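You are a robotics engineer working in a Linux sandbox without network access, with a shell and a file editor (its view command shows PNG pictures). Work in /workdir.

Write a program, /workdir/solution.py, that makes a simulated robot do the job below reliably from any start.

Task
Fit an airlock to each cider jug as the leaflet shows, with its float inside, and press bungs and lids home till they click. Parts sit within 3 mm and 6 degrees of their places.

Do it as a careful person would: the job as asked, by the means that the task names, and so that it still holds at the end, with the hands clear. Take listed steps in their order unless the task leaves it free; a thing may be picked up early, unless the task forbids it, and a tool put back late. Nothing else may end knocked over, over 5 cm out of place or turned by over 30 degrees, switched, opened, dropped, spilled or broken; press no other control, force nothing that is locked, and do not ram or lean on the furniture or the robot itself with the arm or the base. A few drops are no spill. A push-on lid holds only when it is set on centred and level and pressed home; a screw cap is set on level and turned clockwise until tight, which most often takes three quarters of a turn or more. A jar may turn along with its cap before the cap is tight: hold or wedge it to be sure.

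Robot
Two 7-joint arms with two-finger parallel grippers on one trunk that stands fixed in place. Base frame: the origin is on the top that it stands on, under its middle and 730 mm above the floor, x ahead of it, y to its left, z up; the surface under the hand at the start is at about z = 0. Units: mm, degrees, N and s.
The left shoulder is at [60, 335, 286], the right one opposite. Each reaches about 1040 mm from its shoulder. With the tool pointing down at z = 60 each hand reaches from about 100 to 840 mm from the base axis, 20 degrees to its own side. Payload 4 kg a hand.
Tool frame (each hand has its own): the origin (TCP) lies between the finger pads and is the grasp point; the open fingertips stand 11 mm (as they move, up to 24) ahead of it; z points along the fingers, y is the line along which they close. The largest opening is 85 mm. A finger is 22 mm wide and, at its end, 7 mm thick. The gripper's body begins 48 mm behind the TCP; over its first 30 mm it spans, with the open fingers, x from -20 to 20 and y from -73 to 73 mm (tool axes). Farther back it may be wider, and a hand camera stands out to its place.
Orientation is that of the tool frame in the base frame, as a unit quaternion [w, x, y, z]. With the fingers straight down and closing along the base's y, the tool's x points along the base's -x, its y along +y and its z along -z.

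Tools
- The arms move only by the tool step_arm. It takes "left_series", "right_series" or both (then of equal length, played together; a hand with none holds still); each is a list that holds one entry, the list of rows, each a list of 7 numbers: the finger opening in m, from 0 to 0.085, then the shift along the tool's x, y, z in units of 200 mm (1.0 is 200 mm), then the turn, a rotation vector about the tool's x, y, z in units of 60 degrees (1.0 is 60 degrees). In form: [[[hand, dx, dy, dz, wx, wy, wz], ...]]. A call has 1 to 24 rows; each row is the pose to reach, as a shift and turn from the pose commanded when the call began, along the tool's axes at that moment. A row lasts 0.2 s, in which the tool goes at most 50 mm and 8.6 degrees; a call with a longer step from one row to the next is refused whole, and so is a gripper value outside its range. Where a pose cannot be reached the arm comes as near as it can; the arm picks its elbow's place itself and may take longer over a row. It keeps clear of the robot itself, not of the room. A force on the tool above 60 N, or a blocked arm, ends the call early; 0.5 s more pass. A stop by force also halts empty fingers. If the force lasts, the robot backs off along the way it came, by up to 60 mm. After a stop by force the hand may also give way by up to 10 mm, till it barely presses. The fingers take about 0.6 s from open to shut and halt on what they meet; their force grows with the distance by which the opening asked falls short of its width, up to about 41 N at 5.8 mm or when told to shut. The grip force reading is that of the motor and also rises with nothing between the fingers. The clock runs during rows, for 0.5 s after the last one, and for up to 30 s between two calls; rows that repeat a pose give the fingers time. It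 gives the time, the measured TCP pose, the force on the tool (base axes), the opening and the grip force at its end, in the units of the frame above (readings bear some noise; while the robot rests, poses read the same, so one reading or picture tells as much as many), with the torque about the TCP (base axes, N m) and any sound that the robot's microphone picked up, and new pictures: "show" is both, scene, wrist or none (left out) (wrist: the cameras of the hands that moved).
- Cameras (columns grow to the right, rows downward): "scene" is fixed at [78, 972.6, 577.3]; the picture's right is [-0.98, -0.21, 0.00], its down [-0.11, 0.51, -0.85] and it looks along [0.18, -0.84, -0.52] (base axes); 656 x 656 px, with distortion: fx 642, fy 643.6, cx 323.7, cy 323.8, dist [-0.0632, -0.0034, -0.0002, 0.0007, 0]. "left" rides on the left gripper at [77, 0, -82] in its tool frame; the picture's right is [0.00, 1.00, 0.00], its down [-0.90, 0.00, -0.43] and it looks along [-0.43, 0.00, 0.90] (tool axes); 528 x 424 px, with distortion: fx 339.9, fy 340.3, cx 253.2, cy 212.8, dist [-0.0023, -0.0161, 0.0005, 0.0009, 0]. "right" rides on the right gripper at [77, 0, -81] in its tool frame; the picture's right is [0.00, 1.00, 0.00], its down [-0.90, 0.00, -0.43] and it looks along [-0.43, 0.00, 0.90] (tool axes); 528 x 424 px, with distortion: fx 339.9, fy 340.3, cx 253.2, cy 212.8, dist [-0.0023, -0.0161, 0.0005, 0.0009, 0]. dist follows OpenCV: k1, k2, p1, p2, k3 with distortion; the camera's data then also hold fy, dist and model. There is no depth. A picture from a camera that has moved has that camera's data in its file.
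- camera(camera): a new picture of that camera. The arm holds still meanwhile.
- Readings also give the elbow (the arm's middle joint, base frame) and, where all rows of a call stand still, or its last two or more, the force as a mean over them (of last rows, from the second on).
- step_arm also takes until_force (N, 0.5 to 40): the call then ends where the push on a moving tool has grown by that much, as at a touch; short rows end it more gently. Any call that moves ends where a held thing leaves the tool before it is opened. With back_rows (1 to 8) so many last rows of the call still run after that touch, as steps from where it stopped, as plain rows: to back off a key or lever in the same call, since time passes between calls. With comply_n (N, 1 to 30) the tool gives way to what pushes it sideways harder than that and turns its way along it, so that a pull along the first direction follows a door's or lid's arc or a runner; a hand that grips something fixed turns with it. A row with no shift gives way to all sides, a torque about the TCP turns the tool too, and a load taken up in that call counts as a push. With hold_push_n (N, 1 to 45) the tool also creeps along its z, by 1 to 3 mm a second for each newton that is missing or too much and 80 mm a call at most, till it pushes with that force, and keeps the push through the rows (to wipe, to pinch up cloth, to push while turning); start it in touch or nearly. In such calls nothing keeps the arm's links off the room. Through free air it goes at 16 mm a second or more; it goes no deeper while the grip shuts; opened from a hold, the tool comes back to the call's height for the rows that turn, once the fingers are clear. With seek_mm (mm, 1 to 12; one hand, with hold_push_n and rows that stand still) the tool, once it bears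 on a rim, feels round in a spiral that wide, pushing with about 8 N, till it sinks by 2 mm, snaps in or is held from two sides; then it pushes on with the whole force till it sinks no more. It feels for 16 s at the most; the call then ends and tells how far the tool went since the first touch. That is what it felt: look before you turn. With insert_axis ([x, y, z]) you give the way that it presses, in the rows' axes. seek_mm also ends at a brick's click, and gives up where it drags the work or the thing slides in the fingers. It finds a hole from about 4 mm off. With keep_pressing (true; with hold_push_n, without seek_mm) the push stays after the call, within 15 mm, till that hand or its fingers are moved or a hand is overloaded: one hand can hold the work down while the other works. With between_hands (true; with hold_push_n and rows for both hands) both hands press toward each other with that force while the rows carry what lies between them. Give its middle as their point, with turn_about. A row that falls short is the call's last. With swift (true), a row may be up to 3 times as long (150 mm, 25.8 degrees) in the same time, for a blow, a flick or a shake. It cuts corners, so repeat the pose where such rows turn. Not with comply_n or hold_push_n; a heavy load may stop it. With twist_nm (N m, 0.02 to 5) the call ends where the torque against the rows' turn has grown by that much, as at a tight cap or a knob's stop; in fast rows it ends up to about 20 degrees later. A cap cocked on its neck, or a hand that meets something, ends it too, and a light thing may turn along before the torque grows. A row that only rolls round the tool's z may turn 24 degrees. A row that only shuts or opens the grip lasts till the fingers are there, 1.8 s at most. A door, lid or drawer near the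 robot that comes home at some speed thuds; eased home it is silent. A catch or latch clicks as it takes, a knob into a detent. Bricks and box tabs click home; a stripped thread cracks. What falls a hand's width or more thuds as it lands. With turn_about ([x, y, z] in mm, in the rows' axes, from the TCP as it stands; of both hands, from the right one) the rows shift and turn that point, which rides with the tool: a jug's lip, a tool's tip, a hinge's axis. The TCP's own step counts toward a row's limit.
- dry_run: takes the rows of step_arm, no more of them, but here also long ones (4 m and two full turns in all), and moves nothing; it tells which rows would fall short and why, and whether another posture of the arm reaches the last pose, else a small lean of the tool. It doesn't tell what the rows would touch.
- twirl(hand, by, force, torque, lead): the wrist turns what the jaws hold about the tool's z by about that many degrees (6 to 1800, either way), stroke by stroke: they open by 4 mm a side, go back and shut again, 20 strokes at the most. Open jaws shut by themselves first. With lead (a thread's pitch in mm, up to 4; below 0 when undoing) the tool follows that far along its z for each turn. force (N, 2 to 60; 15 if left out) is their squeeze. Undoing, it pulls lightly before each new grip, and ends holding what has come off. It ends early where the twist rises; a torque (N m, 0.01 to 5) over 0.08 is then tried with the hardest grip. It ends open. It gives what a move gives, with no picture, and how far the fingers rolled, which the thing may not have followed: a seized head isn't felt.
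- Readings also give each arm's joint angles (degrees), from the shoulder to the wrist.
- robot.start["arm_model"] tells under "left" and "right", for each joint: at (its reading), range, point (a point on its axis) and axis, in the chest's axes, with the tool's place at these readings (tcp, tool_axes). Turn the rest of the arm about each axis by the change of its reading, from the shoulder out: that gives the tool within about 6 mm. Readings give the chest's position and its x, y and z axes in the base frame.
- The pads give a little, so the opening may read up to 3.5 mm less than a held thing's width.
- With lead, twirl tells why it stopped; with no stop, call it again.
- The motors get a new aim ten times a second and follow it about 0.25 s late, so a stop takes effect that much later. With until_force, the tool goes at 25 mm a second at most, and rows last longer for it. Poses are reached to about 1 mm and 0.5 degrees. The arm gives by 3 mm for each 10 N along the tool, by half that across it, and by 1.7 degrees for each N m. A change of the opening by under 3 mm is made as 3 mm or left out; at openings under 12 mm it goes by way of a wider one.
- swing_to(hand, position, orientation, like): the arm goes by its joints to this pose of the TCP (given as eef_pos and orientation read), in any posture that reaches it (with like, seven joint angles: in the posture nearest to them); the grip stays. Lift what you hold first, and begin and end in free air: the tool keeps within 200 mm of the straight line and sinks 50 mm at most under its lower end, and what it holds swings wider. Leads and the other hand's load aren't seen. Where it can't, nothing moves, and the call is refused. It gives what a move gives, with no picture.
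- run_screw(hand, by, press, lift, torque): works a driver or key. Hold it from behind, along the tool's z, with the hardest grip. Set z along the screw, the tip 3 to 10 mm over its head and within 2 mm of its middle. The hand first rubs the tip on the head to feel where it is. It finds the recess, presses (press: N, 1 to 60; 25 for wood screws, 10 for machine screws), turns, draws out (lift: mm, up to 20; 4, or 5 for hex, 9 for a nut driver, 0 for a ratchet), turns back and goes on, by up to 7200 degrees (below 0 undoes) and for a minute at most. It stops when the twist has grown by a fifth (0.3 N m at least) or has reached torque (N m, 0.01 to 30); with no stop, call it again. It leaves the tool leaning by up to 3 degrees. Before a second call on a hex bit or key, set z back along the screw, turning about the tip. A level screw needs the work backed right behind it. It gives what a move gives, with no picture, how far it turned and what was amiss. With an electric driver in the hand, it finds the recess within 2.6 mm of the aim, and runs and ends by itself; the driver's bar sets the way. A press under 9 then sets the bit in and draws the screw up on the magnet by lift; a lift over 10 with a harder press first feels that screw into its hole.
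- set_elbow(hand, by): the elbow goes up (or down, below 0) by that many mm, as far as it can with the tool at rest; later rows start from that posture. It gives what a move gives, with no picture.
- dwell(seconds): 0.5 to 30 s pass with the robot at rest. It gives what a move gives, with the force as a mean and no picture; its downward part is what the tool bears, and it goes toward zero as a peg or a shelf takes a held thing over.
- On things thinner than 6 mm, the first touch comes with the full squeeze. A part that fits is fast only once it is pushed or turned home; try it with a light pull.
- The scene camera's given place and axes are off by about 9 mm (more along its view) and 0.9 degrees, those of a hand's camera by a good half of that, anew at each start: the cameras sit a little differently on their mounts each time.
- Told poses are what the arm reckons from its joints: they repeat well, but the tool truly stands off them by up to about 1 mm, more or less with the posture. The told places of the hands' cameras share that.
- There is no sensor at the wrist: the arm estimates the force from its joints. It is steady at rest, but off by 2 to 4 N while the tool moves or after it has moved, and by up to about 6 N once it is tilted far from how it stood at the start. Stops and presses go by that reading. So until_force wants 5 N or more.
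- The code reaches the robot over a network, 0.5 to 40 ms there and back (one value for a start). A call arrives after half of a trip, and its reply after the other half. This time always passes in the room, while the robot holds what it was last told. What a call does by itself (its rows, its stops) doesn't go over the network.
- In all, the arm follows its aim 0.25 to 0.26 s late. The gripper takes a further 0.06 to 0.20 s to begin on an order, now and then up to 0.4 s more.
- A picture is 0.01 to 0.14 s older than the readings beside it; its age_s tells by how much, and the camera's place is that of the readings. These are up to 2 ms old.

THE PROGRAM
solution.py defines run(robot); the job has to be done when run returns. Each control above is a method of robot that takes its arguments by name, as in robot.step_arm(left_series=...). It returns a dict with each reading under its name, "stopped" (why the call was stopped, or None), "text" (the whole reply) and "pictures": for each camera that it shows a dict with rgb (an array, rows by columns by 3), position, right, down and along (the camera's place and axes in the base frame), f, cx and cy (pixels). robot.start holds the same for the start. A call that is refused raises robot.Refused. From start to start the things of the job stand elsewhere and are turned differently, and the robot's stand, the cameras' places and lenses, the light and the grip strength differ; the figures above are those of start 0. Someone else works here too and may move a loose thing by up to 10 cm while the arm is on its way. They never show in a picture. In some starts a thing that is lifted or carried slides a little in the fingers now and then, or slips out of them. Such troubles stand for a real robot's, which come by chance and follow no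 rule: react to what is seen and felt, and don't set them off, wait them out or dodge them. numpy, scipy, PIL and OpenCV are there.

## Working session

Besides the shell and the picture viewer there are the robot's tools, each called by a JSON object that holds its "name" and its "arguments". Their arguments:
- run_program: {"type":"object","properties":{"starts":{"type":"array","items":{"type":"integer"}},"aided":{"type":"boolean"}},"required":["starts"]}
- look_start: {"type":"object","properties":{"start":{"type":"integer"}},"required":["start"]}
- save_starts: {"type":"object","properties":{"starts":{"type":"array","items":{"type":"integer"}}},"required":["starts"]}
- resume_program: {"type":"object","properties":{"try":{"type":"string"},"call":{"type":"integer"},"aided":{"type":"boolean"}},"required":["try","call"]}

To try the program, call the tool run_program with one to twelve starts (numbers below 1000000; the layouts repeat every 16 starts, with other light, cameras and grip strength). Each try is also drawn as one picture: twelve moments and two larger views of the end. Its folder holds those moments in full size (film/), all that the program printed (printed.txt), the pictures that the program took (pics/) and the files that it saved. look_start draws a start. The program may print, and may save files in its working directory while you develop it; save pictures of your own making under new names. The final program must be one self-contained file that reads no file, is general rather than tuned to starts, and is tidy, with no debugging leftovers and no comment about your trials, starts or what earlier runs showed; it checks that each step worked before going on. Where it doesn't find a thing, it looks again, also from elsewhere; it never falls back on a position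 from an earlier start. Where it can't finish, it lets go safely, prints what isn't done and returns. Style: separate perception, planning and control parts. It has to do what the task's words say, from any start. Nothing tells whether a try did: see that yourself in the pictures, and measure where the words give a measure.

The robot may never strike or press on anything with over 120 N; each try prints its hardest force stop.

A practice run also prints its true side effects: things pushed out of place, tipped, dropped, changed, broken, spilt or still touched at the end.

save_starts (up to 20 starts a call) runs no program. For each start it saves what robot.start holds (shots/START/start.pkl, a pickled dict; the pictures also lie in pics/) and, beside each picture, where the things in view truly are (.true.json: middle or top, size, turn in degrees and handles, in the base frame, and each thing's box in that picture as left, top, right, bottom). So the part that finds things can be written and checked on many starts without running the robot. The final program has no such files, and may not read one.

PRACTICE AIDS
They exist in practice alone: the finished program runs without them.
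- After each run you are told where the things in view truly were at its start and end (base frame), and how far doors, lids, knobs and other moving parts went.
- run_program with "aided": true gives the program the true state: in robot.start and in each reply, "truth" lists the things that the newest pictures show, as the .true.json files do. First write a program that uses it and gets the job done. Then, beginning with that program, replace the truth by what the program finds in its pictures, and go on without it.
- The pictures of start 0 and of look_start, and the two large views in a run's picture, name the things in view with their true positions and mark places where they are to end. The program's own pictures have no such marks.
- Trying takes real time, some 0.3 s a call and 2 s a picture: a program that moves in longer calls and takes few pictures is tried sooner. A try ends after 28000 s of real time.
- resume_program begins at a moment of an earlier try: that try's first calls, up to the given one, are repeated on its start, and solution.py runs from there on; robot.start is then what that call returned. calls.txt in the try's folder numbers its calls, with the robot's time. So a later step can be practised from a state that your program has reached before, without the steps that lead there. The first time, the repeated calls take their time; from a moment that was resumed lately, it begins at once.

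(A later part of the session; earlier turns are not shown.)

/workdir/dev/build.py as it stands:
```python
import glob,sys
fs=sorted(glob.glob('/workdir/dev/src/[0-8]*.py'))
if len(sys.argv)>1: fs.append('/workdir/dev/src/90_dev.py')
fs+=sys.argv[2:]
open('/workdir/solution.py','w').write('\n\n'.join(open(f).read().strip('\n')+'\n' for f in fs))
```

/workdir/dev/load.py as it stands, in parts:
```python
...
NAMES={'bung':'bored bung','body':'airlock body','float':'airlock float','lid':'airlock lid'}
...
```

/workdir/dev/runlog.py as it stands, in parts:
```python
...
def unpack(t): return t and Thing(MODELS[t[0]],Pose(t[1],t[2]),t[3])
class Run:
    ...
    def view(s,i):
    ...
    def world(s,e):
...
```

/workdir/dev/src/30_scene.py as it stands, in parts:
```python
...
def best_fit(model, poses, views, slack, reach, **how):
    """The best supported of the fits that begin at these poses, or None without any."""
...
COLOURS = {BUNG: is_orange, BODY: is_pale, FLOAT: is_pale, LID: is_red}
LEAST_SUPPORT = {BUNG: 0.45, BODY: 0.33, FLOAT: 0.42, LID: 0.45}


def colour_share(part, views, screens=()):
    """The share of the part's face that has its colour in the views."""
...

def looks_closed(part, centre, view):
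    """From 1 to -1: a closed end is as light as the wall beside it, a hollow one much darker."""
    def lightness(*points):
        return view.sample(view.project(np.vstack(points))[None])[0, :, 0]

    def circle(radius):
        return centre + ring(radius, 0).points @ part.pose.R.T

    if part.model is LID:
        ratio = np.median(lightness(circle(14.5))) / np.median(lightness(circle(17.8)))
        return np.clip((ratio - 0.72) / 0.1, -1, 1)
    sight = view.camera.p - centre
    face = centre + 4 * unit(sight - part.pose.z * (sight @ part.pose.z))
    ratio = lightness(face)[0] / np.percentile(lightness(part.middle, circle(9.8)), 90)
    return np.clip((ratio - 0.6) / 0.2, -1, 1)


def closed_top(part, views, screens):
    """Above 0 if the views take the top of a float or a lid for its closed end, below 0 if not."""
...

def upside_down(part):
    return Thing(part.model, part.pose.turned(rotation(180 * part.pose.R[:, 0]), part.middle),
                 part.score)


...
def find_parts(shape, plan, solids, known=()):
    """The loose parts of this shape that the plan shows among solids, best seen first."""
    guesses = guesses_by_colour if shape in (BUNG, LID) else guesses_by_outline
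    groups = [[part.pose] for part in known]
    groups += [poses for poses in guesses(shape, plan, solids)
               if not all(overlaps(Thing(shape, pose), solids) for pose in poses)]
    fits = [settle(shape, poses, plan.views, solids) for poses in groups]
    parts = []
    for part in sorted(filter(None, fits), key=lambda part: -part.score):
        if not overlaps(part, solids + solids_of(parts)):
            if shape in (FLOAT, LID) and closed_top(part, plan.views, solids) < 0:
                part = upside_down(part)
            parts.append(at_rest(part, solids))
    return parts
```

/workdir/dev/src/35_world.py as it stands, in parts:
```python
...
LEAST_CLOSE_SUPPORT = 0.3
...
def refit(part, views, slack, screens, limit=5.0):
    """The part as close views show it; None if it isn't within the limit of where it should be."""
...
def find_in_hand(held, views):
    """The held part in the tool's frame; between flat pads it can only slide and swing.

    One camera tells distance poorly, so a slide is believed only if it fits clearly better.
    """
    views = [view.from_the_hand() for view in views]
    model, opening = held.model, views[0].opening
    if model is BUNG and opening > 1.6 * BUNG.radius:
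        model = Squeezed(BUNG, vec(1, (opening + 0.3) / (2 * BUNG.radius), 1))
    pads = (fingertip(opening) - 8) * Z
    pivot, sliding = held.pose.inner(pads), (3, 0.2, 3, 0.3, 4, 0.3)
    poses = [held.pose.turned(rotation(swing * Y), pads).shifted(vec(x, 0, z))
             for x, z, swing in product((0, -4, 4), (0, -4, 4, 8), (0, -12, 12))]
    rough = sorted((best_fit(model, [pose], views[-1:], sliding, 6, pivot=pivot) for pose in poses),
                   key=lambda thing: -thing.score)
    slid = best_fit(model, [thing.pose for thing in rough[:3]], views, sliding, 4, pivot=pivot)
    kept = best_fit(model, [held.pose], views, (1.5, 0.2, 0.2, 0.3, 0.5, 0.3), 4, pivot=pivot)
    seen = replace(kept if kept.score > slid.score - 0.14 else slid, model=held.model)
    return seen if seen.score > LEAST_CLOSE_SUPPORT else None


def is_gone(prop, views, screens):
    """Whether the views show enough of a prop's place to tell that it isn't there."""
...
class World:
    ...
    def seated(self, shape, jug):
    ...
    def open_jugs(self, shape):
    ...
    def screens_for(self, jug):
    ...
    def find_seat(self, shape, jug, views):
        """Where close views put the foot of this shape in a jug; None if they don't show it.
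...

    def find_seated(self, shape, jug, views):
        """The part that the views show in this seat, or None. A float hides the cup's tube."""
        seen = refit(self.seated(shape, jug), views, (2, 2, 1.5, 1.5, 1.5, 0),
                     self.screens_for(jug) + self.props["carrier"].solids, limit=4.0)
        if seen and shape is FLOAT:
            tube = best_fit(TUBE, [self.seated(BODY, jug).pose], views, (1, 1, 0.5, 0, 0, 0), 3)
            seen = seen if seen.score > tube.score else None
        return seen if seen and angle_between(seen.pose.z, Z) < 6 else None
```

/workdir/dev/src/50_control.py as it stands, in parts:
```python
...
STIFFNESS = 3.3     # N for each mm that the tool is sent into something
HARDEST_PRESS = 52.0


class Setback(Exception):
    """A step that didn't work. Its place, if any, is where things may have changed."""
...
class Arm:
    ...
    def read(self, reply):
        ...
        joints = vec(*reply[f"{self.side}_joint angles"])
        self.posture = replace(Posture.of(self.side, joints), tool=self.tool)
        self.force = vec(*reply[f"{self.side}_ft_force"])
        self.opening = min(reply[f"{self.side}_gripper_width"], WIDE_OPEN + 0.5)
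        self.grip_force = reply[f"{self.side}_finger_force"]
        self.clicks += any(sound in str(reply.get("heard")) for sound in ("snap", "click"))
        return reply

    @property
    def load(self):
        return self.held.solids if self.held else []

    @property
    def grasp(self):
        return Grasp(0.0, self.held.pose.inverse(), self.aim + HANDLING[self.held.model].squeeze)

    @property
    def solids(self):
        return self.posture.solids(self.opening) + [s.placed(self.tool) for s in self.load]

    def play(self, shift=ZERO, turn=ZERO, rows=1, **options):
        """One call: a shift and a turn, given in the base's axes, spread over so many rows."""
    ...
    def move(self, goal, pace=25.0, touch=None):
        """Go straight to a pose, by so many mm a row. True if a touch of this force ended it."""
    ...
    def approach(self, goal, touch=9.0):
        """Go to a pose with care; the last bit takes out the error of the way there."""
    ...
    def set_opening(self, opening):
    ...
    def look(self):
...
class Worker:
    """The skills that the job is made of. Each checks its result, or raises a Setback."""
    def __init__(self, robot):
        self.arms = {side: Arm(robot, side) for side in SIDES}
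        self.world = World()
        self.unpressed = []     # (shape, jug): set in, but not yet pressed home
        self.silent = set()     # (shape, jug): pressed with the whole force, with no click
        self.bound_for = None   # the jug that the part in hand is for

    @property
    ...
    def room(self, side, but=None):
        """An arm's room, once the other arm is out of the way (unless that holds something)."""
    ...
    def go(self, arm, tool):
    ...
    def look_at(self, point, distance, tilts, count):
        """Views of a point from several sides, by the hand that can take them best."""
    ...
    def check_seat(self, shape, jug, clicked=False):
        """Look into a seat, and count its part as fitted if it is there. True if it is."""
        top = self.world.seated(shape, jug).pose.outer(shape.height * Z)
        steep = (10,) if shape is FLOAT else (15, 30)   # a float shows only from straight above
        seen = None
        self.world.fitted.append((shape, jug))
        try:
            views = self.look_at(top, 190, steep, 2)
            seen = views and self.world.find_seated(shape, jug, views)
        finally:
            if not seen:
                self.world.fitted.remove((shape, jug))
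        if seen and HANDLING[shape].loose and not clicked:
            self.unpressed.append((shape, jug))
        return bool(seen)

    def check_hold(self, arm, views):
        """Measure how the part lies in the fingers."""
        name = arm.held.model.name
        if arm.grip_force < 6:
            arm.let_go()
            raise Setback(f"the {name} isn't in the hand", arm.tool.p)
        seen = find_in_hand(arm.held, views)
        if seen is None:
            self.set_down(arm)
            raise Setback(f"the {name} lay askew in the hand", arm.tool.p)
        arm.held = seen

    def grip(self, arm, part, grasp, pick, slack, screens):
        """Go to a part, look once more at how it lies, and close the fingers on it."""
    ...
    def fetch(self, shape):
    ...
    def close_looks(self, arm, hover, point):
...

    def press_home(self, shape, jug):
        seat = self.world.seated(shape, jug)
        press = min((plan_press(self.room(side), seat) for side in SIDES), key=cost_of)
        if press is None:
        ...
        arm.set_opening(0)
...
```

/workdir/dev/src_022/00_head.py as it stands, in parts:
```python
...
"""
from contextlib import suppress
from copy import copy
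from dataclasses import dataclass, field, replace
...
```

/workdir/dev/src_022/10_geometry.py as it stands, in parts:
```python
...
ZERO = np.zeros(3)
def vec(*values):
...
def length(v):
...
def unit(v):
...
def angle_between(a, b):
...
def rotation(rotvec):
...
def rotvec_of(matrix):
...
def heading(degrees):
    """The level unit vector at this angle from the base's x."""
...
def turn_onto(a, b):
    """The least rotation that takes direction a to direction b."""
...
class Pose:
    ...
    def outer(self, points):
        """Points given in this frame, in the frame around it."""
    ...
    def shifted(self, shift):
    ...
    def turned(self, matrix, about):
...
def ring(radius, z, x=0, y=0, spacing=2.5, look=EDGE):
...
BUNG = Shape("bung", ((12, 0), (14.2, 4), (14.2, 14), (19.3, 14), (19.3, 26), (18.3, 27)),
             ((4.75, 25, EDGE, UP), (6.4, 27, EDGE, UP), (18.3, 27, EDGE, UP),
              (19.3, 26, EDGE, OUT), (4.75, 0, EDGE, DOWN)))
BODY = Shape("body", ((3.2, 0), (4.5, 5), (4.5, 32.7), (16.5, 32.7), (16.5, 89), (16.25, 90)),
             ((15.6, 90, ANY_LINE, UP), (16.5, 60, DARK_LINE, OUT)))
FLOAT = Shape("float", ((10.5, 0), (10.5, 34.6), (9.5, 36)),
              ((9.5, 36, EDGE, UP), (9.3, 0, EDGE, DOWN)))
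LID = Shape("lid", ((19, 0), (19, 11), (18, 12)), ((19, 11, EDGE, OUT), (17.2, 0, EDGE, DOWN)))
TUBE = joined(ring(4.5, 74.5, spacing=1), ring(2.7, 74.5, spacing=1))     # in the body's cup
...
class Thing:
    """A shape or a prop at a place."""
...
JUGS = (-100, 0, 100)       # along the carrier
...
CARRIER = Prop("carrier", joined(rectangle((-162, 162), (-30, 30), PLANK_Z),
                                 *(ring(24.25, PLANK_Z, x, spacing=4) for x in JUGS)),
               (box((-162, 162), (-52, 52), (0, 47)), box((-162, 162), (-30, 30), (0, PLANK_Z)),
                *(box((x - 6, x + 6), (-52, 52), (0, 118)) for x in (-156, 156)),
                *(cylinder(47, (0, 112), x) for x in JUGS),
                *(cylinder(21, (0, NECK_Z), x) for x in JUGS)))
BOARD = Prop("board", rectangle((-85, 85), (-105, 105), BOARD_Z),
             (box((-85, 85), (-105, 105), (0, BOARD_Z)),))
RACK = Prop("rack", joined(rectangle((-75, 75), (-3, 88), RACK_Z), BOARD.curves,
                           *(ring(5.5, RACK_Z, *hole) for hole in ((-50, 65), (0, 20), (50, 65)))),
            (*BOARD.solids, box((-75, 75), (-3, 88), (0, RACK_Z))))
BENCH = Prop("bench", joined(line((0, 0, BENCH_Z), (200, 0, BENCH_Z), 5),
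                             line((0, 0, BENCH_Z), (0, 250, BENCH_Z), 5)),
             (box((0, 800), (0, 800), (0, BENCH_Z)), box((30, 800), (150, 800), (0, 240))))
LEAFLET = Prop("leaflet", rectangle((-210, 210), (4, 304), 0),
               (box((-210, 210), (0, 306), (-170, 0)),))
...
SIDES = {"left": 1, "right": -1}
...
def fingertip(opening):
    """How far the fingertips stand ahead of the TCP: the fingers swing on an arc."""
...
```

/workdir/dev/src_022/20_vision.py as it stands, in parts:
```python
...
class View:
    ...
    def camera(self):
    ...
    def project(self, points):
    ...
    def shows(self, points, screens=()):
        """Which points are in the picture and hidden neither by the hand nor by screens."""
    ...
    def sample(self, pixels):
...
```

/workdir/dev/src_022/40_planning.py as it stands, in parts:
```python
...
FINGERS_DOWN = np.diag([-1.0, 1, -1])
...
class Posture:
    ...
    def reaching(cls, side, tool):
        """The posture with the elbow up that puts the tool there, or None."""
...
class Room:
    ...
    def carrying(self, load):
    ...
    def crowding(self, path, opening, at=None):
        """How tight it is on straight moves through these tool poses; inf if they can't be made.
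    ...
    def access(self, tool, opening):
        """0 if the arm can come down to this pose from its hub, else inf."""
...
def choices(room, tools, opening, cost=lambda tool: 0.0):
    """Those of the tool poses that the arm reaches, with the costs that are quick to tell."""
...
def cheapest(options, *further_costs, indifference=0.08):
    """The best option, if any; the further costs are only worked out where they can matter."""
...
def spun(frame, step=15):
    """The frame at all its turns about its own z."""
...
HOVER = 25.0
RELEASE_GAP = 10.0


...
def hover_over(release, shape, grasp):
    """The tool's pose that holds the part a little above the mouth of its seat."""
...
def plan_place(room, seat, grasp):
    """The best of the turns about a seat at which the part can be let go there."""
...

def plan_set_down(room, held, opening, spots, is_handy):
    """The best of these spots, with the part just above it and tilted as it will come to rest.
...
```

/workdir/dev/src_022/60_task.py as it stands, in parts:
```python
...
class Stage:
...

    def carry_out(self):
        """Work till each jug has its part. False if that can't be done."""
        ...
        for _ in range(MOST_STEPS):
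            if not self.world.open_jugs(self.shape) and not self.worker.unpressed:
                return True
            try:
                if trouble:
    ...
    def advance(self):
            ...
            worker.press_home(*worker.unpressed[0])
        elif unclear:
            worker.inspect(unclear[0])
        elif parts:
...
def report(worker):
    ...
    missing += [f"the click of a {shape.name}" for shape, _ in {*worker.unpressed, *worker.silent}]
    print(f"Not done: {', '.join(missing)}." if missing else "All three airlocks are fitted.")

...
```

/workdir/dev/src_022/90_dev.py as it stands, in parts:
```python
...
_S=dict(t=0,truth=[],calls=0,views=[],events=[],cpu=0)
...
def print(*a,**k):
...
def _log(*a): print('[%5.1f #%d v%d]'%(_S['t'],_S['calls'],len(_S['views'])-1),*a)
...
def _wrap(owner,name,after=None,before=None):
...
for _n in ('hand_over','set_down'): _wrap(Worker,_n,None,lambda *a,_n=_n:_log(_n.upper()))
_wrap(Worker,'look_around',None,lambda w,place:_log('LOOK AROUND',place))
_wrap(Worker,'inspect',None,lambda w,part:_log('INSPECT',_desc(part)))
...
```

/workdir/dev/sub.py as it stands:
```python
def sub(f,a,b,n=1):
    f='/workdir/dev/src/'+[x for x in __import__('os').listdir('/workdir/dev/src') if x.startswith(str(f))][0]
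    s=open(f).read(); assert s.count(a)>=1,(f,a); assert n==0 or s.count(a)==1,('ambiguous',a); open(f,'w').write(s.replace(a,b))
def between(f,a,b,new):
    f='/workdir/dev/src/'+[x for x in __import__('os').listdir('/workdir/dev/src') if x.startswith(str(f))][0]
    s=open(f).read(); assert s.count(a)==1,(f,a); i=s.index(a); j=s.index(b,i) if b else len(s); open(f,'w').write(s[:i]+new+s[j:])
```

```bash
cd /workdir && export OMP_NUM_THREADS=1 OPENBLAS_NUM_THREADS=1 && cat > dev/t64.py <<'E'
# all float seat checks: scores, and the offset against the body in the same views
exec(open('/workdir/dev/runlog.py').read())
rows=[]
for pat in sys.argv[1:]:
  for d in sorted(glob.glob('/workdir/runs/'+pat)):
    try: R=Run(d.split('/')[-1])
    except Exception: continue
    for e in R.events:
        if e['kind']!='refit' or e['part'][0]!='float' or abs(e['part'][1][2]-173)>0.1: continue
        W=R.world(e); p=unpack(e['part']); views=[R.view(i) for i in e['views']]
        jug=min(JUGS,key=lambda j:length(W.seated(FLOAT,j).pose.p-p.pose.p)); scr=W.screens_for(jug)+W.props['carrier'].solids
        f=best_fit(FLOAT,[p.pose],views,(2,2,1.5,1.5,1.5,0),6,pivot=FLOAT.middle,screens=scr)
        b=best_fit(BODY,[W.seated(BODY,jug).pose],views,(1.5,1.5,1,1,1,0),6,pivot=BODY.middle,screens=scr)
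        tube=best_fit(TUBE,[W.seated(BODY,jug).pose],views,(1,1,.5,0,0,0),3)
        T=[t for v in views for t in v.truth if length(vec(*t['centre'][:2])-p.pose.p[:2])<8]
        tf=[t for t in T if t['name']==NAMES['float']]; tb=[t for t in T if t['name']==NAMES['body']]
        off=f.pose.outer(36*Z)-b.pose.outer(76*Z)
        rows.append(dict(run=d.split('/')[-1],v=e['views'],jug=jug,fs=f.score,bs=b.score,ts=tube.score,col=colour_share(f,views,scr),off=off,true=tf and tb and vec(*tf[0]['centre'])-tb[0]['centre'],z=tf and tf[0]['centre'][2],f=(f.pose.p,f.pose.R),b=(b.pose.p,b.pose.R)))
    R.c.clear()
pickle.dump(rows,open('/tmp/seats.pk','wb'))
for r in rows:
    if r['z']!=191 or r['fs']<0.47 or r['ts']>0.2: print(r['run'],r['v'],'z',r['z'],'fs %.2f bs %.2f ts %.2f col %.2f'%(r['fs'],r['bs'],r['ts'],r['col']),r['off'],r['true'])
E=np.array([r['off'][:2]-r['true'][:2] for r in rows if r['z']==191 and len(r['true'])]); print(len(E),E.std(0),np.abs(E).max(0))
E
python dev/t64.py '013_*' '014_*' '017_*' '018_*' '022_*' '023_*'
```

```text
018_start103 [98, 99] z [] fs 0.22 bs 0.86 ts 0.57 col 0.84 [0.23 1.2  0.52] []
018_start103 [100, 101] z [] fs 0.19 bs 0.87 ts 0.58 col 0.81 [ 0.64 -1.29  0.77] []
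018_start103 [106, 107] z [] fs 0.24 bs 0.88 ts 0.56 col 0.86 [1.74 1.83 0.24] []
018_start69 [60, 61] z 191.0 fs 0.47 bs 0.75 ts 0.13 col 0.93 [0.08 0.88 0.25] [ 1.  1. 13.]
023_start128 [103, 104] z 225.0 fs 0.40 bs 0.77 ts 0.15 col 0.58 [ 0.35 -0.06 -2.13] [ 1.  0. 47.]
023_start130 [86, 87] z 191.0 fs 0.64 bs 0.82 ts 0.20 col 0.93 [-0.33  0.12  0.68] [ 0.  1. 13.]
023_start130 [112, 113] z 191.0 fs 0.65 bs 0.84 ts 0.20 col 0.93 [-3.03 -0.42 -0.35] [-3.  0. 13.]
023_start132 [75, 76] z [] fs 0.24 bs 0.83 ts 0.53 col 0.74 [-1.27 -1.47 -0.1 ] []
023_start132 [81, 82] z [] fs 0.18 bs 0.80 ts 0.54 col 0.79 [ 0.42 -0.68  0.7 ] []
156 [0.44 0.4 ] [1.51 0.9 ]
```

```bash
cd /workdir && export OMP_NUM_THREADS=1 OPENBLAS_NUM_THREADS=1 && python - <<'E'
import pickle,numpy as np
R=[r for r in pickle.load(open('/tmp/seats.pk','rb')) if r['z']==191]
d=np.array([np.hypot(*r['off'][:2]) for r in R]); print(np.percentile(d,[25,50,75,85,90,95,100]).round(2),(d>1.3).mean(),(d>1.5).mean())
exec(open('/workdir/dev/sub.py').read())
between(30,'def looks_closed(','def upside_down(','''def end_lightness(part, end, views, screens=()):
    """How light an end of a float or a lid is against the wall round it: a hollow one is dark.

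    The end is 1 for the top and -1 for the foot. Each view that faces it gives how squarely
    it does so, and that ratio.
    """
    centre = part.middle + end * part.model.height / 2 * part.pose.z

    def circle(radius):
        return centre + ring(radius, 0).points @ part.pose.R.T

    for view in views:
        def lightness(*points):
            return view.sample(view.project(np.vstack(points))[None])[0, :, 0]

        sight = unit(view.camera.p - centre)
        facing = end * part.pose.z @ sight
        if facing < 0.25 or not view.shows(centre, screens):
            continue
        if part.model is LID:
            yield facing, np.median(lightness(circle(14.5))) / np.median(lightness(circle(17.8)))
        else:
            face = lightness(centre + 4 * unit(sight - end * facing * part.pose.z))[0]
            yield facing, face / np.percentile(lightness(part.middle, circle(9.8)), 90)


def is_hollow_on_top(part, views, screens):
    """Whether the views take for the top of a float or a lid what really is its foot."""
    return sum(end * facing ** 2 * np.clip(ratio / HOLLOW_LIGHTNESS[part.model] - 1, -0.3, 0.3)
               for end in (1, -1) for facing, ratio in end_lightness(part, end, views, screens)) < 0


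''')
sub(30,'''LEAST_SUPPORT = {BUNG: 0.45, BODY: 0.33, FLOAT: 0.42, LID: 0.45}
''','''LEAST_SUPPORT = {BUNG: 0.45, BODY: 0.33, FLOAT: 0.42, LID: 0.45}
HOLLOW_LIGHTNESS = {FLOAT: 0.6, LID: 0.72}
''')
sub(30,'if shape in (FLOAT, LID) and closed_top(part, plan.views, solids) < 0:','if shape in HOLLOW_LIGHTNESS and is_hollow_on_top(part, plan.views, solids):')
sub(35,'''    return seen if seen.score > LEAST_CLOSE_SUPPORT else None


def is_gone''','''    if model is FLOAT and any(ratio < 0.13 for _, ratio in end_lightness(seen, 1, views)):
        seen = upside_down(seen)    # in the fingers' shade a hollow end is black
    return seen if seen.score > LEAST_CLOSE_SUPPORT else None


def is_gone''')
between(35,'    def find_seated(',None,'''    def find_seated(self, shape, jug, views):
        """The part that the views show in this seat, or None. A float hides the cup's tube."""
        seen = refit(self.seated(shape, jug), views, (2, 2, 1.5, 1.5, 1.5, 0),
                     self.screens_for(jug) + self.props["carrier"].solids, limit=5.5)
        if seen and shape is FLOAT:
            tube = best_fit(TUBE, [self.seated(BODY, jug).pose], views, (1, 1, 0.5, 0, 0, 0), 3)
            return seen if seen.score > tube.score and colour_share(seen, views) > 0.75 else None
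        return seen if seen and angle_between(seen.pose.z, Z) < 6 else None
''')
sub(50,'''        arm.held = seen

''','''        arm.held, reversed_ = seen, seen.pose.z @ arm.held.pose.z < 0
        if reversed_:
            raise Setback(f"the {name} is the other way round")

''')
sub(40,'''def plan_set_down(''','''def plan_touch(room, cup, opening):
    """One fingertip in the middle of a body's cup and just over its rim, the other outside."""
    rim = Pose(cup.pose.outer((BODY.height + 3) * Z))
    tip = Pose(ZERO, FINGERS_DOWN) @ Pose(-vec(0, opening / 2 + 4.5, fingertip(opening)))
    return cheapest(
        choices(room, [pose @ tip for pose in spun(rim)], opening),
        lambda o: room.crowding([o.tool, o.tool.shifted(HOVER * Z)], opening, at=rim.p),
        lambda o: 0 if Posture.reaching(room.side, o.tool.shifted(-25 * Z)) else np.inf,
        lambda o: room.access(o.tool.shifted(HOVER * Z), opening))


def plan_set_down(''')
E
cat > dev/mkresume.py <<'E'
# python dev/mkresume.py run view body.py  -> dev/_resume.py with the world as it was after that view
import sys,pickle,numpy as np
D=pickle.load(open('/workdir/runs/%s/log.pkl'%sys.argv[1],'rb')); v=int(sys.argv[2])
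e=[e for e in D['events'] if max(e['views'])<=v][-1]; W=e['world']
P=lambda t:(t[0],t[1].tolist(),t[2].tolist(),float(t[3]))
S=dict(props=[P(t) for t in W['props']],loose=[P(t) for t in W['loose']],fitted=W['fitted'],mounts={k:(a.tolist(),b.tolist()) for k,(a,b) in D['mounts'].items()})
open('/workdir/dev/_resume.py','w').write('_ST=%r\n'%S+'''
def _restore(robot):
    M={m.name:m for m in (BUNG,BODY,FLOAT,LID,CARRIER,RACK,BOARD,BENCH,LEAFLET)}; U=lambda t:Thing(M[t[0]],Pose(np.array(t[1]),np.array(t[2])),t[3])
    w=Worker(robot); w.world.props={t[0]:U(t) for t in _ST['props']}; w.world.loose=[U(t) for t in _ST['loose']]; w.world.fitted=[(M[n],j) for n,j in _ST['fitted']]
    for s,a in w.arms.items(): a.mount=Pose(*map(np.array,_ST['mounts'][s])); a.aim=min(a.opening,85)
    return w
'''+open(sys.argv[3]).read())
print(S['fitted'])
E
cat > dev/x_nudge.py <<'E'
def _measure(w,jug):
    W=w.world; top=W.seated(FLOAT,jug).pose.outer(36*Z); views=w.look_at(top,190,(10,),2); scr=W.screens_for(jug)+W.props['carrier'].solids
    f=best_fit(FLOAT,[W.seated(FLOAT,jug).pose],views,(3,3,1.5,1.5,1.5,0),6,pivot=FLOAT.middle,screens=scr)
    f=best_fit(FLOAT,[f.pose],views,(3,3,1.5,1.5,1.5,0),4,pivot=FLOAT.middle,screens=scr)
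    b=best_fit(BODY,[W.seated(BODY,jug).pose],views,(1.5,1.5,1,1,1,0),6,pivot=BODY.middle,screens=scr)
    T=[(t['name'][-5:],t['centre'],t['tilt']) for t in _S['truth'] if length(vec(*t['centre'][:2])-top[:2])<8 and t['name'][-5:] in ('float',' body')]
    off=(f.pose.outer(36*Z)-b.pose.outer(76*Z))*vec(1,1,0)
    print('MEAS off %s s %.2f tilt %.1f cup %s'%(off[:2],f.score,angle_between(f.pose.z,Z),b.pose.outer(90*Z)),T); return b,off
def _run0(robot):
    w=_restore(robot); jug=_JUG; rng=np.random.default_rng(_SEED)
    cup,off=_measure(w,jug)
    for k in range(10):
        goal=ZERO if length(off)>1.0 else 2.2*heading(rng.uniform(0,360))
        want=goal-off; shift=want+_BACK*unit(want)
        t=min((plan_touch(w.room(s),cup,30) for s in SIDES),key=cost_of); arm=w.arms[t.posture.side]; arm.set_opening(30)
        tool=t.tool.shifted(-0.5*shift)
        w.go(arm,tool.shifted(HOVER*Z)); arm.move(tool,5,touch=9)
        hit=arm.move(tool.shifted(-13*Z),3,touch=9); f0=arm.force
        hit2=arm.move(tool.shifted(-21*Z),0.8,touch=5); p0=arm.tool.p; f1=arm.force
        arm.play(shift+_RISE*Z,rows=4); p1=arm.tool.p; f2=arm.force
        arm.play(5*Z,rows=5); arm.move(t.tool.shifted(HOVER*Z),5)
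        cup,new=_measure(w,jug)
        print('DRAG %s hit %s %s depth %.1f f %s %s %s | tool went %s (in tool %s) float went %s'%(arm.side,hit,hit2,(p0-tool.p)[2],f0,f1,f2,p1-p0,((p1-p0)@tool.R)[:2],(new-off)[:2])); off=new
E
(echo "_JUG,_SEED,_BACK,_RISE=-100,0,0.8,0.0"; cat dev/x_nudge.py) > /tmp/x.py; python dev/mkresume.py 023_start130 113 /tmp/x.py && python dev/build.py dev dev/_resume.py; sed -n 560,567p runs/023_start130/calls.txt | cut -c1-150
```

```text
[0.39 0.62 0.97 1.25 1.61 1.8  3.95] 0.1346153846153846 0.11538461538461539
[('bung', 100), ('bung', 0), ('bung', -100), ('body', 100), ('body', 0), ('body', -100), ('float', 0), ('float', 100), ('float', -100)]
560 1178.3 s swing_to
561 1179.0 s step_arm
562 1179.7 s step_arm
563 1181.0 s step_arm
564 1181.7 s step_arm
565 1181.9 s camera
566 1184.3 s swing_to
567 1186.4 s swing_to
```

{"name": "resume_program", "arguments": {"try": "023_start130", "call": 564, "aided": true}}

```text
start 130: the program ran to its end; ended at 1360 s after 116 calls; force stops 0; side effects: none; picture: runs/024_start130/film.png
truly, at the start (base frame, mm): cider carrier middle [329.0, 236.0, 76.0], turned -88.0 degrees; airlock body middle [429.0, 474.0, 45.0], turned -149.0 degrees; airlock float middle [264.0, 570.0, 27.0], turned -93.0 degrees; airlock body middle [340.0, 510.0, 58.0], turned -93.0 degrees; airlock float middle [438.0, 622.0, 18.0], turned 132.0 degrees; airlock body middle [436.0, 532.0, 45.0], turned 76.0 degrees; airlock float middle [257.0, 460.0, 27.0], turned -93.0 degrees; bored bung middle [255.0, 0.0, 23.0], turned -89.0 degrees; airlock lid middle [350.0, 2.0, 15.0], turned -89.0 degrees; bored bung middle [292.0, -54.0, 23.0], turned -89.0 degrees; airlock lid middle [387.0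, -52.0, 15.0], turned -89.0 degrees; bored bung middle [195.0, -71.0, 17.0], turned -62.0 degrees; airlock lid middle [332.0, -144.0, 13.0], turned 35.0 degrees; airlock leaflet middle [588.0, 217.0, 133.0], turned -85.0 degrees; bung board middle [317.0, -54.0, 5.0], turned -89.0 degrees; airlock board middle [320.0, 512.0, 23.0], turned -93.0 degrees
truly, at the end (base frame, mm): cider carrier middle [329.0, 236.0, 76.0], turned -88.0 degrees; airlock body middle [332.0, 136.0, 178.0], turned -162.0 degrees; airlock float middle [329.0, 236.0, 191.0], turned -170.0 degrees; airlock body middle [326.0, 336.0, 178.0], turned -152.0 degrees; airlock float middle [333.0, 133.0, 191.0], turned -47.0 degrees; airlock body middle [329.0, 235.0, 178.0], turned 18.0 degrees; airlock float middle [326.0, 335.0, 191.0], turned -111.0 degrees; bored bung middle [329.0, 236.0, 152.0], turned -52.0 degrees; airlock lid middle [350.0, 2.0, 15.0], turned -89.0 degrees; bored bung middle [327.0, 336.0, 152.0], turned -76.0 degrees; bored bung middle [332.0, 136.0, 152.0], turned -7.0 degrees; airlock lid middle [332.0, -144.0, 13.0], turned 35.0 degrees; airlock leaflet middle [588.0, 217.0, 133.0], turned -85.0 degrees; bung board middle [317.0, -54.0, 5.0], turned -89.0 degrees; airlock board middle [320.0, 512.0, 23.0], turned -93.0 degrees
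35.2 222.7] [(' body', [332.0, 135.0, 178.0], 0), ('float', [332.0, 136.0, 191.0], 0)]
1240 DRAG right hit False False depth -18.2 f [ 1.3 -0.9 -1.3] [-0.1 -1.7  3.3] [ 1.2 -1.   4. ] | tool went [ 0.7  2.3 -0.3] (in tool [-0.7  2.3]) float went [1.3 2.1]
1257 MEAS off [-0.2  1.4] s 0.62 tilt 0.2 cup [332.1 135.4 222.8] [(' body', [332.0, 135.0, 178.0], 0), ('float', [332.0, 137.0, 191.0], 0)]
1257 DRAG right hit False True depth -17.0 f [ 0.3  0.5 -2.2] [-0.3 -0.9 -0.7] [ 0.5  0.  -1.2] | tool went [-1.1  2.6  0.1] (in tool [1.1 2.6]) float went [-0.5  1. ]
1274 MEAS off [-0.3 -0.8] s 0.61 tilt 1.2 cup [332.  135.2 222.9] [(' body', [332.0, 135.0, 178.0], 0), ('float', [332.0, 135.0, 191.0], 0)]
1274 DRAG right hit False True depth -17.1 f [ 1.4  0.5 -0.8] [-0.4 -0.5 -0.2] [ 0.2 -0.6 -1.7] | tool went [ 0.3 -2.9  0.1] (in tool [-0.3 -2.9]) float went [-0.1 -2.2]
1292 MEAS off [1.9 1.2] s 0.66 tilt 1.3 cup [332.1 135.4 222.8] [(' body', [332.0, 136.0, 178.0], 0), ('float', [334.0, 137.0, 191.0], 0)]
1292 DRAG right hit False False depth -17.7 f [ 0.5 -1.2 -0.2] [ 0.9 -2.2  4.1] [-1.4 -1.9  4.9] | tool went [ 1.7  2.5 -0.3] (in tool [-1.7  2.5]) float went [2.1 2. ]
1309 MEAS off [0.7 0. ] s 0.65 tilt 0.4 cup [332.1 135.3 222.9] [(' body', [332.0, 136.0, 178.0], 0), ('float', [333.0, 136.0, 191.0], 0)]
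1309 DRAG right hit False True depth -17.3 f [ 0.4 -0.3 -0.3] [-0.8 -1.8 -0.9] [-0.3 -1.3 -1.7] | tool went [-1.5 -1.6  0.2] (in tool [ 1.5 -1.6]) float went [-1.2 -1.1]
1326 MEAS off [1.1 0.4] s 0.65 tilt 0.7 cup [332.2 135.3 222.9] [(' body', [332.0, 136.0, 178.0], 0), ('float', [333.0, 136.0, 191.0], 0)]
1326 DRAG right hit False True depth -17.2 f [ 0.8 -0.6 -1. ] [ 0.6 -1.5  0.6] [ 0.8 -1.1 -0.3] | tool went [ 1.   0.1 -0.1] (in tool [-1.   0.1]) float went [0.4 0.3]
1343 MEAS off [-0.3  0. ] s 0.63 tilt 1.1 cup [332.1 135.4 222.8] [(' body', [332.0, 136.0, 178.0], 0), ('float', [332.0, 136.0, 191.0], 0)]
1343 DRAG right hit False True depth -17.3 f [ 0.  -0.5 -1.5] [0.6 0.4 1.1] [ 0.7 -0.7 -0.8] | tool went [-2.1 -0.9  0.2] (in tool [ 2.1 -0.9]) float went [-1.4 -0.3]
1360 MEAS off [ 0.7 -2.2] s 0.61 tilt 1.4 cup [332.2 135.3 222.8] [(' body', [332.0, 136.0, 178.0], 0), ('float', [333.0, 133.0, 191.0], 0)]
1360 DRAG right hit False False depth -17.6 f [-0.5 -0.3  1. ] [-0.2 -1.1  4.8] [-0.9  1.   4.5] | tool went [ 0.3 -0.9  0. ] (in tool [-0.7 -0.6]) float went [ 1.  -2.2]
1360 VERDICT BAD !!li:335/-205/t0 !!li:235/-205/t0 !!fl:3/0/t0 !!li:135/-205/t0
```

```bash
cd /workdir
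grep -E "MEAS|DRAG|stopped" runs/024_start130/log.txt | cut -c1-200
```

```text
MEAS off [-3.2 -0.4] s 0.68 tilt 0.9 cup [331.9 135.4 222.8] [(' body', [332.0, 135.0, 178.0], 0), ('float', [329.0, 135.0, 191.0], 1)]
MEAS off [ 0.9 -0.1] s 0.67 tilt 0.4 cup [331.9 135.3 222.7] [(' body', [332.0, 135.0, 178.0], 0), ('float', [333.0, 135.0, 191.0], 0)]
DRAG right hit False False depth -17.6 f [ 1.9 -0.4 -0.7] [-0.2 -1.3  2.5] [-0.9 -0.3  4.6] | tool went [3.5 0.3 0.2] (in tool [-3.5  0.3]) float went [4.  0.3]
[1213.1 #21 v3]    stopped stopped in row 11 (right hand): the force on the too [333.3 117.7 232.5] f [ 0.1 -2.1  0. ] w 31.2 0.1
MEAS off [-0.9 -1.7] s 0.56 tilt 1.9 cup [332.  135.2 223.2] [(' body', [332.0, 135.0, 178.0], 0), ('float', [331.0, 134.0, 191.0], 0)]
DRAG right hit False True depth -16.9 f [ 0.7 -0.6 -1.4] [ 0.1 -2.1  0. ] [ 0.2  0.6 -0.6] | tool went [-2.6 -2.6  0. ] (in tool [ 2.6 -2.6]) float went [-1.8 -1.6]
MEAS off [0.4 0.4] s 0.64 tilt 0.6 cup [332.  135.2 222.7] [(' body', [332.0, 135.0, 178.0], 0), ('float', [332.0, 136.0, 191.0], 0)]
DRAG right hit False False depth -18.2 f [ 1.3 -0.9 -1.3] [-0.1 -1.7  3.3] [ 1.2 -1.   4. ] | tool went [ 0.7  2.3 -0.3] (in tool [-0.7  2.3]) float went [1.3 2.1]
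[1247.7 #43 v7]    stopped stopped in row 10 (right hand): the force on the too [332.2 113.8 232.4] f [-0.3 -0.9 -0.7] w 31.2 0.0
MEAS off [-0.2  1.4] s 0.62 tilt 0.2 cup [332.1 135.4 222.8] [(' body', [332.0, 135.0, 178.0], 0), ('float', [332.0, 137.0, 191.0], 0)]
DRAG right hit False True depth -17.0 f [ 0.3  0.5 -2.2] [-0.3 -0.9 -0.7] [ 0.5  0.  -1.2] | tool went [-1.1  2.6  0.1] (in tool [1.1 2.6]) float went [-0.5  1. ]
[1265.1 #54 v9]    stopped stopped in row 10 (right hand): the force on the too [331.9 117.2 232.4] f [-0.4 -0.5 -0.2] w 31.2 0.0
MEAS off [-0.3 -0.8] s 0.61 tilt 1.2 cup [332.  135.2 222.9] [(' body', [332.0, 135.0, 178.0], 0), ('float', [332.0, 135.0, 191.0], 0)]
DRAG right hit False True depth -17.1 f [ 1.4  0.5 -0.8] [-0.4 -0.5 -0.2] [ 0.2 -0.6 -1.7] | tool went [ 0.3 -2.9  0.1] (in tool [-0.3 -2.9]) float went [-0.1 -2.2]
MEAS off [1.9 1.2] s 0.66 tilt 1.3 cup [332.1 135.4 222.8] [(' body', [332.0, 136.0, 178.0], 0), ('float', [334.0, 137.0, 191.0], 0)]
DRAG right hit False False depth -17.7 f [ 0.5 -1.2 -0.2] [ 0.9 -2.2  4.1] [-1.4 -1.9  4.9] | tool went [ 1.7  2.5 -0.3] (in tool [-1.7  2.5]) float went [2.1 2. ]
[1300.2 #76 v13]    stopped stopped in row 10 (right hand): the force on the too [333.2 116.7 232.3] f [-0.8 -1.8 -0.9] w 31.2 0.1
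MEAS off [0.7 0. ] s 0.65 tilt 0.4 cup [332.1 135.3 222.9] [(' body', [332.0, 136.0, 178.0], 0), ('float', [333.0, 136.0, 191.0], 0)]
DRAG right hit False True depth -17.3 f [ 0.4 -0.3 -0.3] [-0.8 -1.8 -0.9] [-0.3 -1.3 -1.7] | tool went [-1.5 -1.6  0.2] (in tool [ 1.5 -1.6]) float went [-1.2 -1.1]
[1317.3 #87 v15]    stopped stopped in row 10 (right hand): the force on the too [331.1 116.  232.4] f [ 0.6 -1.5  0.6] w 31.2 0.0
MEAS off [1.1 0.4] s 0.65 tilt 0.7 cup [332.2 135.3 222.9] [(' body', [332.0, 136.0, 178.0], 0), ('float', [333.0, 136.0, 191.0], 0)]
DRAG right hit False True depth -17.2 f [ 0.8 -0.6 -1. ] [ 0.6 -1.5  0.6] [ 0.8 -1.1 -0.3] | tool went [ 1.   0.1 -0.1] (in tool [-1.   0.1]) float went [0.4 0.3]
[1334.4 #98 v17]    stopped stopped in row 10 (right hand): the force on the too [333.  116.7 232.4] f [0.6 0.4 1.1] w 31.2 0.2
MEAS off [-0.3  0. ] s 0.63 tilt 1.1 cup [332.1 135.4 222.8] [(' body', [332.0, 136.0, 178.0], 0), ('float', [332.0, 136.0, 191.0], 0)]
DRAG right hit False True depth -17.3 f [ 0.  -0.5 -1.5] [0.6 0.4 1.1] [ 0.7 -0.7 -0.8] | tool went [-2.1 -0.9  0.2] (in tool [ 2.1 -0.9]) float went [-1.4 -0.3]
MEAS off [ 0.7 -2.2] s 0.61 tilt 1.4 cup [332.2 135.3 222.8] [(' body', [332.0, 136.0, 178.0], 0), ('float', [333.0, 133.0, 191.0], 0)]
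DRAG right hit False False depth -17.6 f [-0.5 -0.3  1. ] [-0.2 -1.1  4.8] [-0.9  1.   4.5] | tool went [ 0.3 -0.9  0. ] (in tool [-0.7 -0.6]) float went [ 1.  -2.2]
```

```bash
cd /workdir && export OMP_NUM_THREADS=1 OPENBLAS_NUM_THREADS=1 && python - <<'E'
exec(open('/workdir/dev/sub.py').read())
between(40,'def plan_touch(','def plan_set_down(','''def plan_touch(room, seat):
    """One fingertip on the top of a float in this seat, and the other one outside the cup."""
    top, opening = Pose(seat + FLOAT.height * Z), 30.0
    tip = Pose(ZERO, FINGERS_DOWN) @ Pose(-vec(0, opening / 2 + 4.5, fingertip(opening)))
    return cheapest(
        choices(room, [pose @ tip for pose in spun(top)], opening),
        lambda o: room.crowding([o.tool.shifted(18 * Z), o.tool.shifted(OVER_CUP * Z)], opening,
                                at=top.p),
        lambda o: 0 if Posture.reaching(room.side, o.tool.shifted(-8 * Z)) else np.inf,
        lambda o: room.access(o.tool.shifted(OVER_CUP * Z), opening))


''')
sub(40,'''RELEASE_GAP = 10.0
''','''OVER_CUP = 40.0     # from a float's top
RELEASE_GAP = 10.0
''')
sub('00','''from contextlib import suppress
''','''from collections import Counter
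from contextlib import suppress
''')
sub(50,'''        self.bound_for = None   # the jug that the part in hand is for
''','''        self.off_centre = {}    # jug: the seat of its float, and how far aside that hangs
        self.drags = Counter()  # jug: how often its float was drawn towards the middle
        self.bound_for = None   # the jug that the part in hand is for
''')
sub(50,'''            self.unpressed.append((shape, jug))
        return bool(seen)
''','''            self.unpressed.append((shape, jug))
        if seen and shape is FLOAT:
            self.check_centring(seen, jug, views)
        return bool(seen)

    def check_centring(self, seen, jug, views):
        """Measure a float against its cup. It is wanted well within the limit, if that can be."""
        seat = self.world.find_seat(FLOAT, jug, views)
        if seat is None:
            seat = self.world.seated(FLOAT, jug).pose.p
        offset = (seen.pose.outer(FLOAT.height * Z) - seat) * vec(1, 1, 0)
        allowed = min(1.1 + 0.4 * self.drags[jug], 2.7)
        if length(offset) > allowed or angle_between(seen.pose.z, Z) > 2.5 + allowed:
            self.off_centre[jug] = seat, offset
''')
sub(50,'''    def press_home(self, shape, jug):''','''    def centre_float(self, jug):
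        """A float hangs loose on its tube: draw it to the middle with a fingertip on its top."""
        seat, offset = self.off_centre.pop(jug)
        self.world.fitted.remove((FLOAT, jug))
        self.drags[jug] += 1
        touch = min((plan_touch(self.room(side), seat) for side in SIDES), key=cost_of)
        if touch is None:
            raise Setback("no hand can reach into the cup", seat)
        arm, drag = self.arms[touch.posture.side], -offset - BACKLASH * unit(offset)
        top = touch.tool.shifted(-drag / 2)
        arm.set_opening(touch.opening)
        self.go(arm, top.shifted(OVER_CUP * Z))
        if not arm.approach(top.shifted(4 * Z)):
            arm.move(top.shifted(-2 * Z), 0.8, touch=9)
            arm.play(drag, rows=4)
        arm.play(5 * Z, rows=5)
        arm.move(touch.tool.shifted(OVER_CUP * Z), 5)
        if not self.check_seat(FLOAT, jug):
            raise Setback("the float isn't in its seat", seat)

    def press_home(self, shape, jug):''')
sub(50,'''HARDEST_PRESS = 52.0
''','''HARDEST_PRESS = 52.0
BACKLASH = 0.6      # how far a fingertip goes before a float follows it
''')
sub(50,'''        arm.held, reversed_ = seen, seen.pose.z @ arm.held.pose.z < 0
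        if reversed_:
            raise Setback(f"the {name} is the other way round")
''','''        expected, arm.held = arm.held, seen
        if seen.pose.z @ expected.pose.z < 0:
            raise Setback(f"the {name} is the other way round")
''')
sub(60,'''            if not self.world.open_jugs(self.shape) and not self.worker.unpressed:
                return True
''','''            if self.is_done:
                return True
''')
sub(60,'''    def carry_out(self):''','''    @property
    def is_done(self):
        worker = self.worker
        return not (self.world.open_jugs(self.shape) or worker.unpressed or worker.off_centre)

    def carry_out(self):''')
sub(60,'''        elif unclear:
''','''        elif worker.off_centre:
            worker.centre_float(min(worker.off_centre))
        elif unclear:
''')
sub(60,'''    print(f"Not done''','''    missing += ["the centring of a float"] * len(worker.off_centre)
    print(f"Not done''')
sub(90,'''_wrap(Worker,'look_around',''','''_wrap(Worker,'centre_float',None,lambda w,jug:_log('CENTRE',jug,w.off_centre[jug][1]))
_wrap(Worker,'check_centring',lambda r,w,seen,jug,views:_log('   centring',jug,(seen.pose.outer(36*Z)-w.world.seated(FLOAT,jug).pose.p)[:2]))
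_wrap(Worker,'look_around',''')
E
cat > dev/x_lid.py <<'E'
# lid on / lid off cycles; what does the float do?
def _measure(w,jug):
    W=w.world; top=W.seated(FLOAT,jug).pose.outer(36*Z); views=w.look_at(top,190,(10,),2); scr=W.screens_for(jug)+W.props['carrier'].solids
    f=best_fit(FLOAT,[W.seated(FLOAT,jug).pose],views,(3,3,1.5,1.5,1.5,0),6,pivot=FLOAT.middle,screens=scr)
    f=best_fit(FLOAT,[f.pose],views,(3,3,1.5,1.5,1.5,0),4,pivot=FLOAT.middle,screens=scr)
    b=best_fit(BODY,[W.seated(BODY,jug).pose],views,(1.5,1.5,1,1,1,0),6,pivot=BODY.middle,screens=scr)
    return (f.pose.outer(36*Z)-b.pose.outer(76*Z))[:2],f.score
E
sed -n '/def lower/,/def has_swung/p' dev/src/50_control.py | head -5
```

```text
    def lower(self, arm, release, seat):
        """Bring the held part down into its seat, trying to the sides where it lands on a rim."""
        shape = arm.held.model
        handling = HANDLING[shape]
        upright = turn_onto((release @ arm.held.pose).z, Z) @ release.R
```

```bash
cd /workdir && export OMP_NUM_THREADS=1 OPENBLAS_NUM_THREADS=1 && cat > dev/x_lid.py <<'E'
def _hook(home,rim,u,theta,s,d):
    """home: tool pose with the lid level and its foot at the rim"""
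    return home.turned(rotation(theta*np.cross(Z,u)),rim+17.2*u).shifted(s*u-d*Z)
def _run0(robot):
    w=_restore(robot); W=w.world; jug=_JUG; rng=np.random.default_rng(_SEED)
    w.fetch(LID); arm=w.holder
    place=plan_place(w.room(arm.side).carrying([]),W.seated(LID,jug),arm.grasp); release=place.tool
    hover=hover_over(release,LID,arm.grasp); mouth=vec(*W.seated(LID,jug).pose.p[:2],223)
    views=w.close_looks(arm,hover,mouth); w.check_hold(arm,views); seat=W.find_seat(LID,jug,views); rim=seat+9*Z
    scr=W.screens_for(jug)+W.props['carrier'].solids; last=[W.seated(FLOAT,jug).pose]
    def level():
        up=turn_onto((release@arm.held.pose).z,Z)@release.R; return Pose(rim-up@arm.held.pose.p,up)
    def measure():
        h=level().shifted(30*Z); eye=(h@arm.mount).p; arm.move(h); arm.move(h.shifted((rim-eye)*vec(1,1,0))); v=[arm.look()]
        b=best_fit(BODY,[W.seated(BODY,jug).pose],v,(1.5,1.5,.1,.1,.1,0),6,pivot=BODY.middle,screens=scr)
        f=best_fit(FLOAT,[W.seated(FLOAT,jug).pose,last[0]],v,(3,3,.1,.1,.1,0),8,pivot=FLOAT.middle,screens=scr); last[0]=f.pose
        T=[(t['centre'],t['tilt']) for t in _S['truth'] if length(vec(*t['centre'][:2])-rim[:2])<8 and t['name'][-5:]=='float']
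        seen=find_in_hand(arm.held,v); d=seen.middle-arm.held.middle,angle_between(seen.pose.z,arm.held.pose.z)
        if length(d[0])>0.7 or d[1]>1.5: print('  lid moved in hand',d); arm.held=seen
        return (f.pose.outer(36*Z)-b.pose.outer(76*Z))[:2],T
    off,T=measure()
    for k,(mode,r) in enumerate(_PLAN):
        e=r*heading(rng.uniform(0,360)); home=level().shifted(e); arm.move(home.shifted(25*Z)); note=''
        if mode=='A':
            arm.approach(home.shifted(3*Z)); hit=arm.move(home.shifted(-6*Z),0.6,touch=6)
        else:
            th,push=mode[1:]; room=w.room(arm.side).carrying([])
            us=[s*unit(home.R[:,1]*vec(1,1,0)) for s in (1,-1)]; u=min(us,key=lambda u:Posture.reaching(arm.side,_hook(home,rim+e,u,th,0,0)).strain)
            H=lambda *a:_hook(home,rim+e,u,*a)
            arm.move(H(th,2.2,-12)); arm.approach(H(th,2.2,-2)); hit=False
            for i,(p,n) in enumerate(((H(th,2.2,2.5),6),(H(th,-push,2.5),6),(H(th/2,-push,2.5),7),(H(0,-push,2.5),7),(H(0,0,6),5))):
                rep=arm.play(p.p-arm.tool.p,rotvec_of(p.R@arm.tool.R.T),n,until_force=9); note+=' %s'%((arm.tool.p-p.p)@np.stack([np.cross(Z,u),u,Z],1))
                if rep['stopped']: hit=i+1; break
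        z=(arm.tool@arm.held.pose).p[2]-rim[2]; f=arm.force
        arm.move(arm.tool.shifted(12*Z),1.5)
        new,T=measure()
        print('CYC %s e %s hit %s z %.1f f %s float %s moved %.1f %s'%(mode,(e@home.R)[:2],hit,z,f,new,length(new-off),T)); print('   ',note); off=new
E
(echo "_JUG,_SEED=0,1; _PLAN=[(('B',15,0.8),r) for r in (0,0.5,0.8,0.8,1,1,1,1.2,1.2,1.2,1.5,1.5)]+[('A',r) for r in (0,0.5,0.8,0.8,1,1,1,1.2,1.2,1.2,0.8,0.8)]"; cat dev/x_lid.py) > /tmp/x.py; python dev/mkresume.py 023_start130 113 /tmp/x.py && python dev/build.py dev dev/_resume.py
```

```text
[('bung', 100), ('bung', 0), ('bung', -100), ('body', 100), ('body', 0), ('body', -100), ('float', 0), ('float', 100), ('float', -100)]
```

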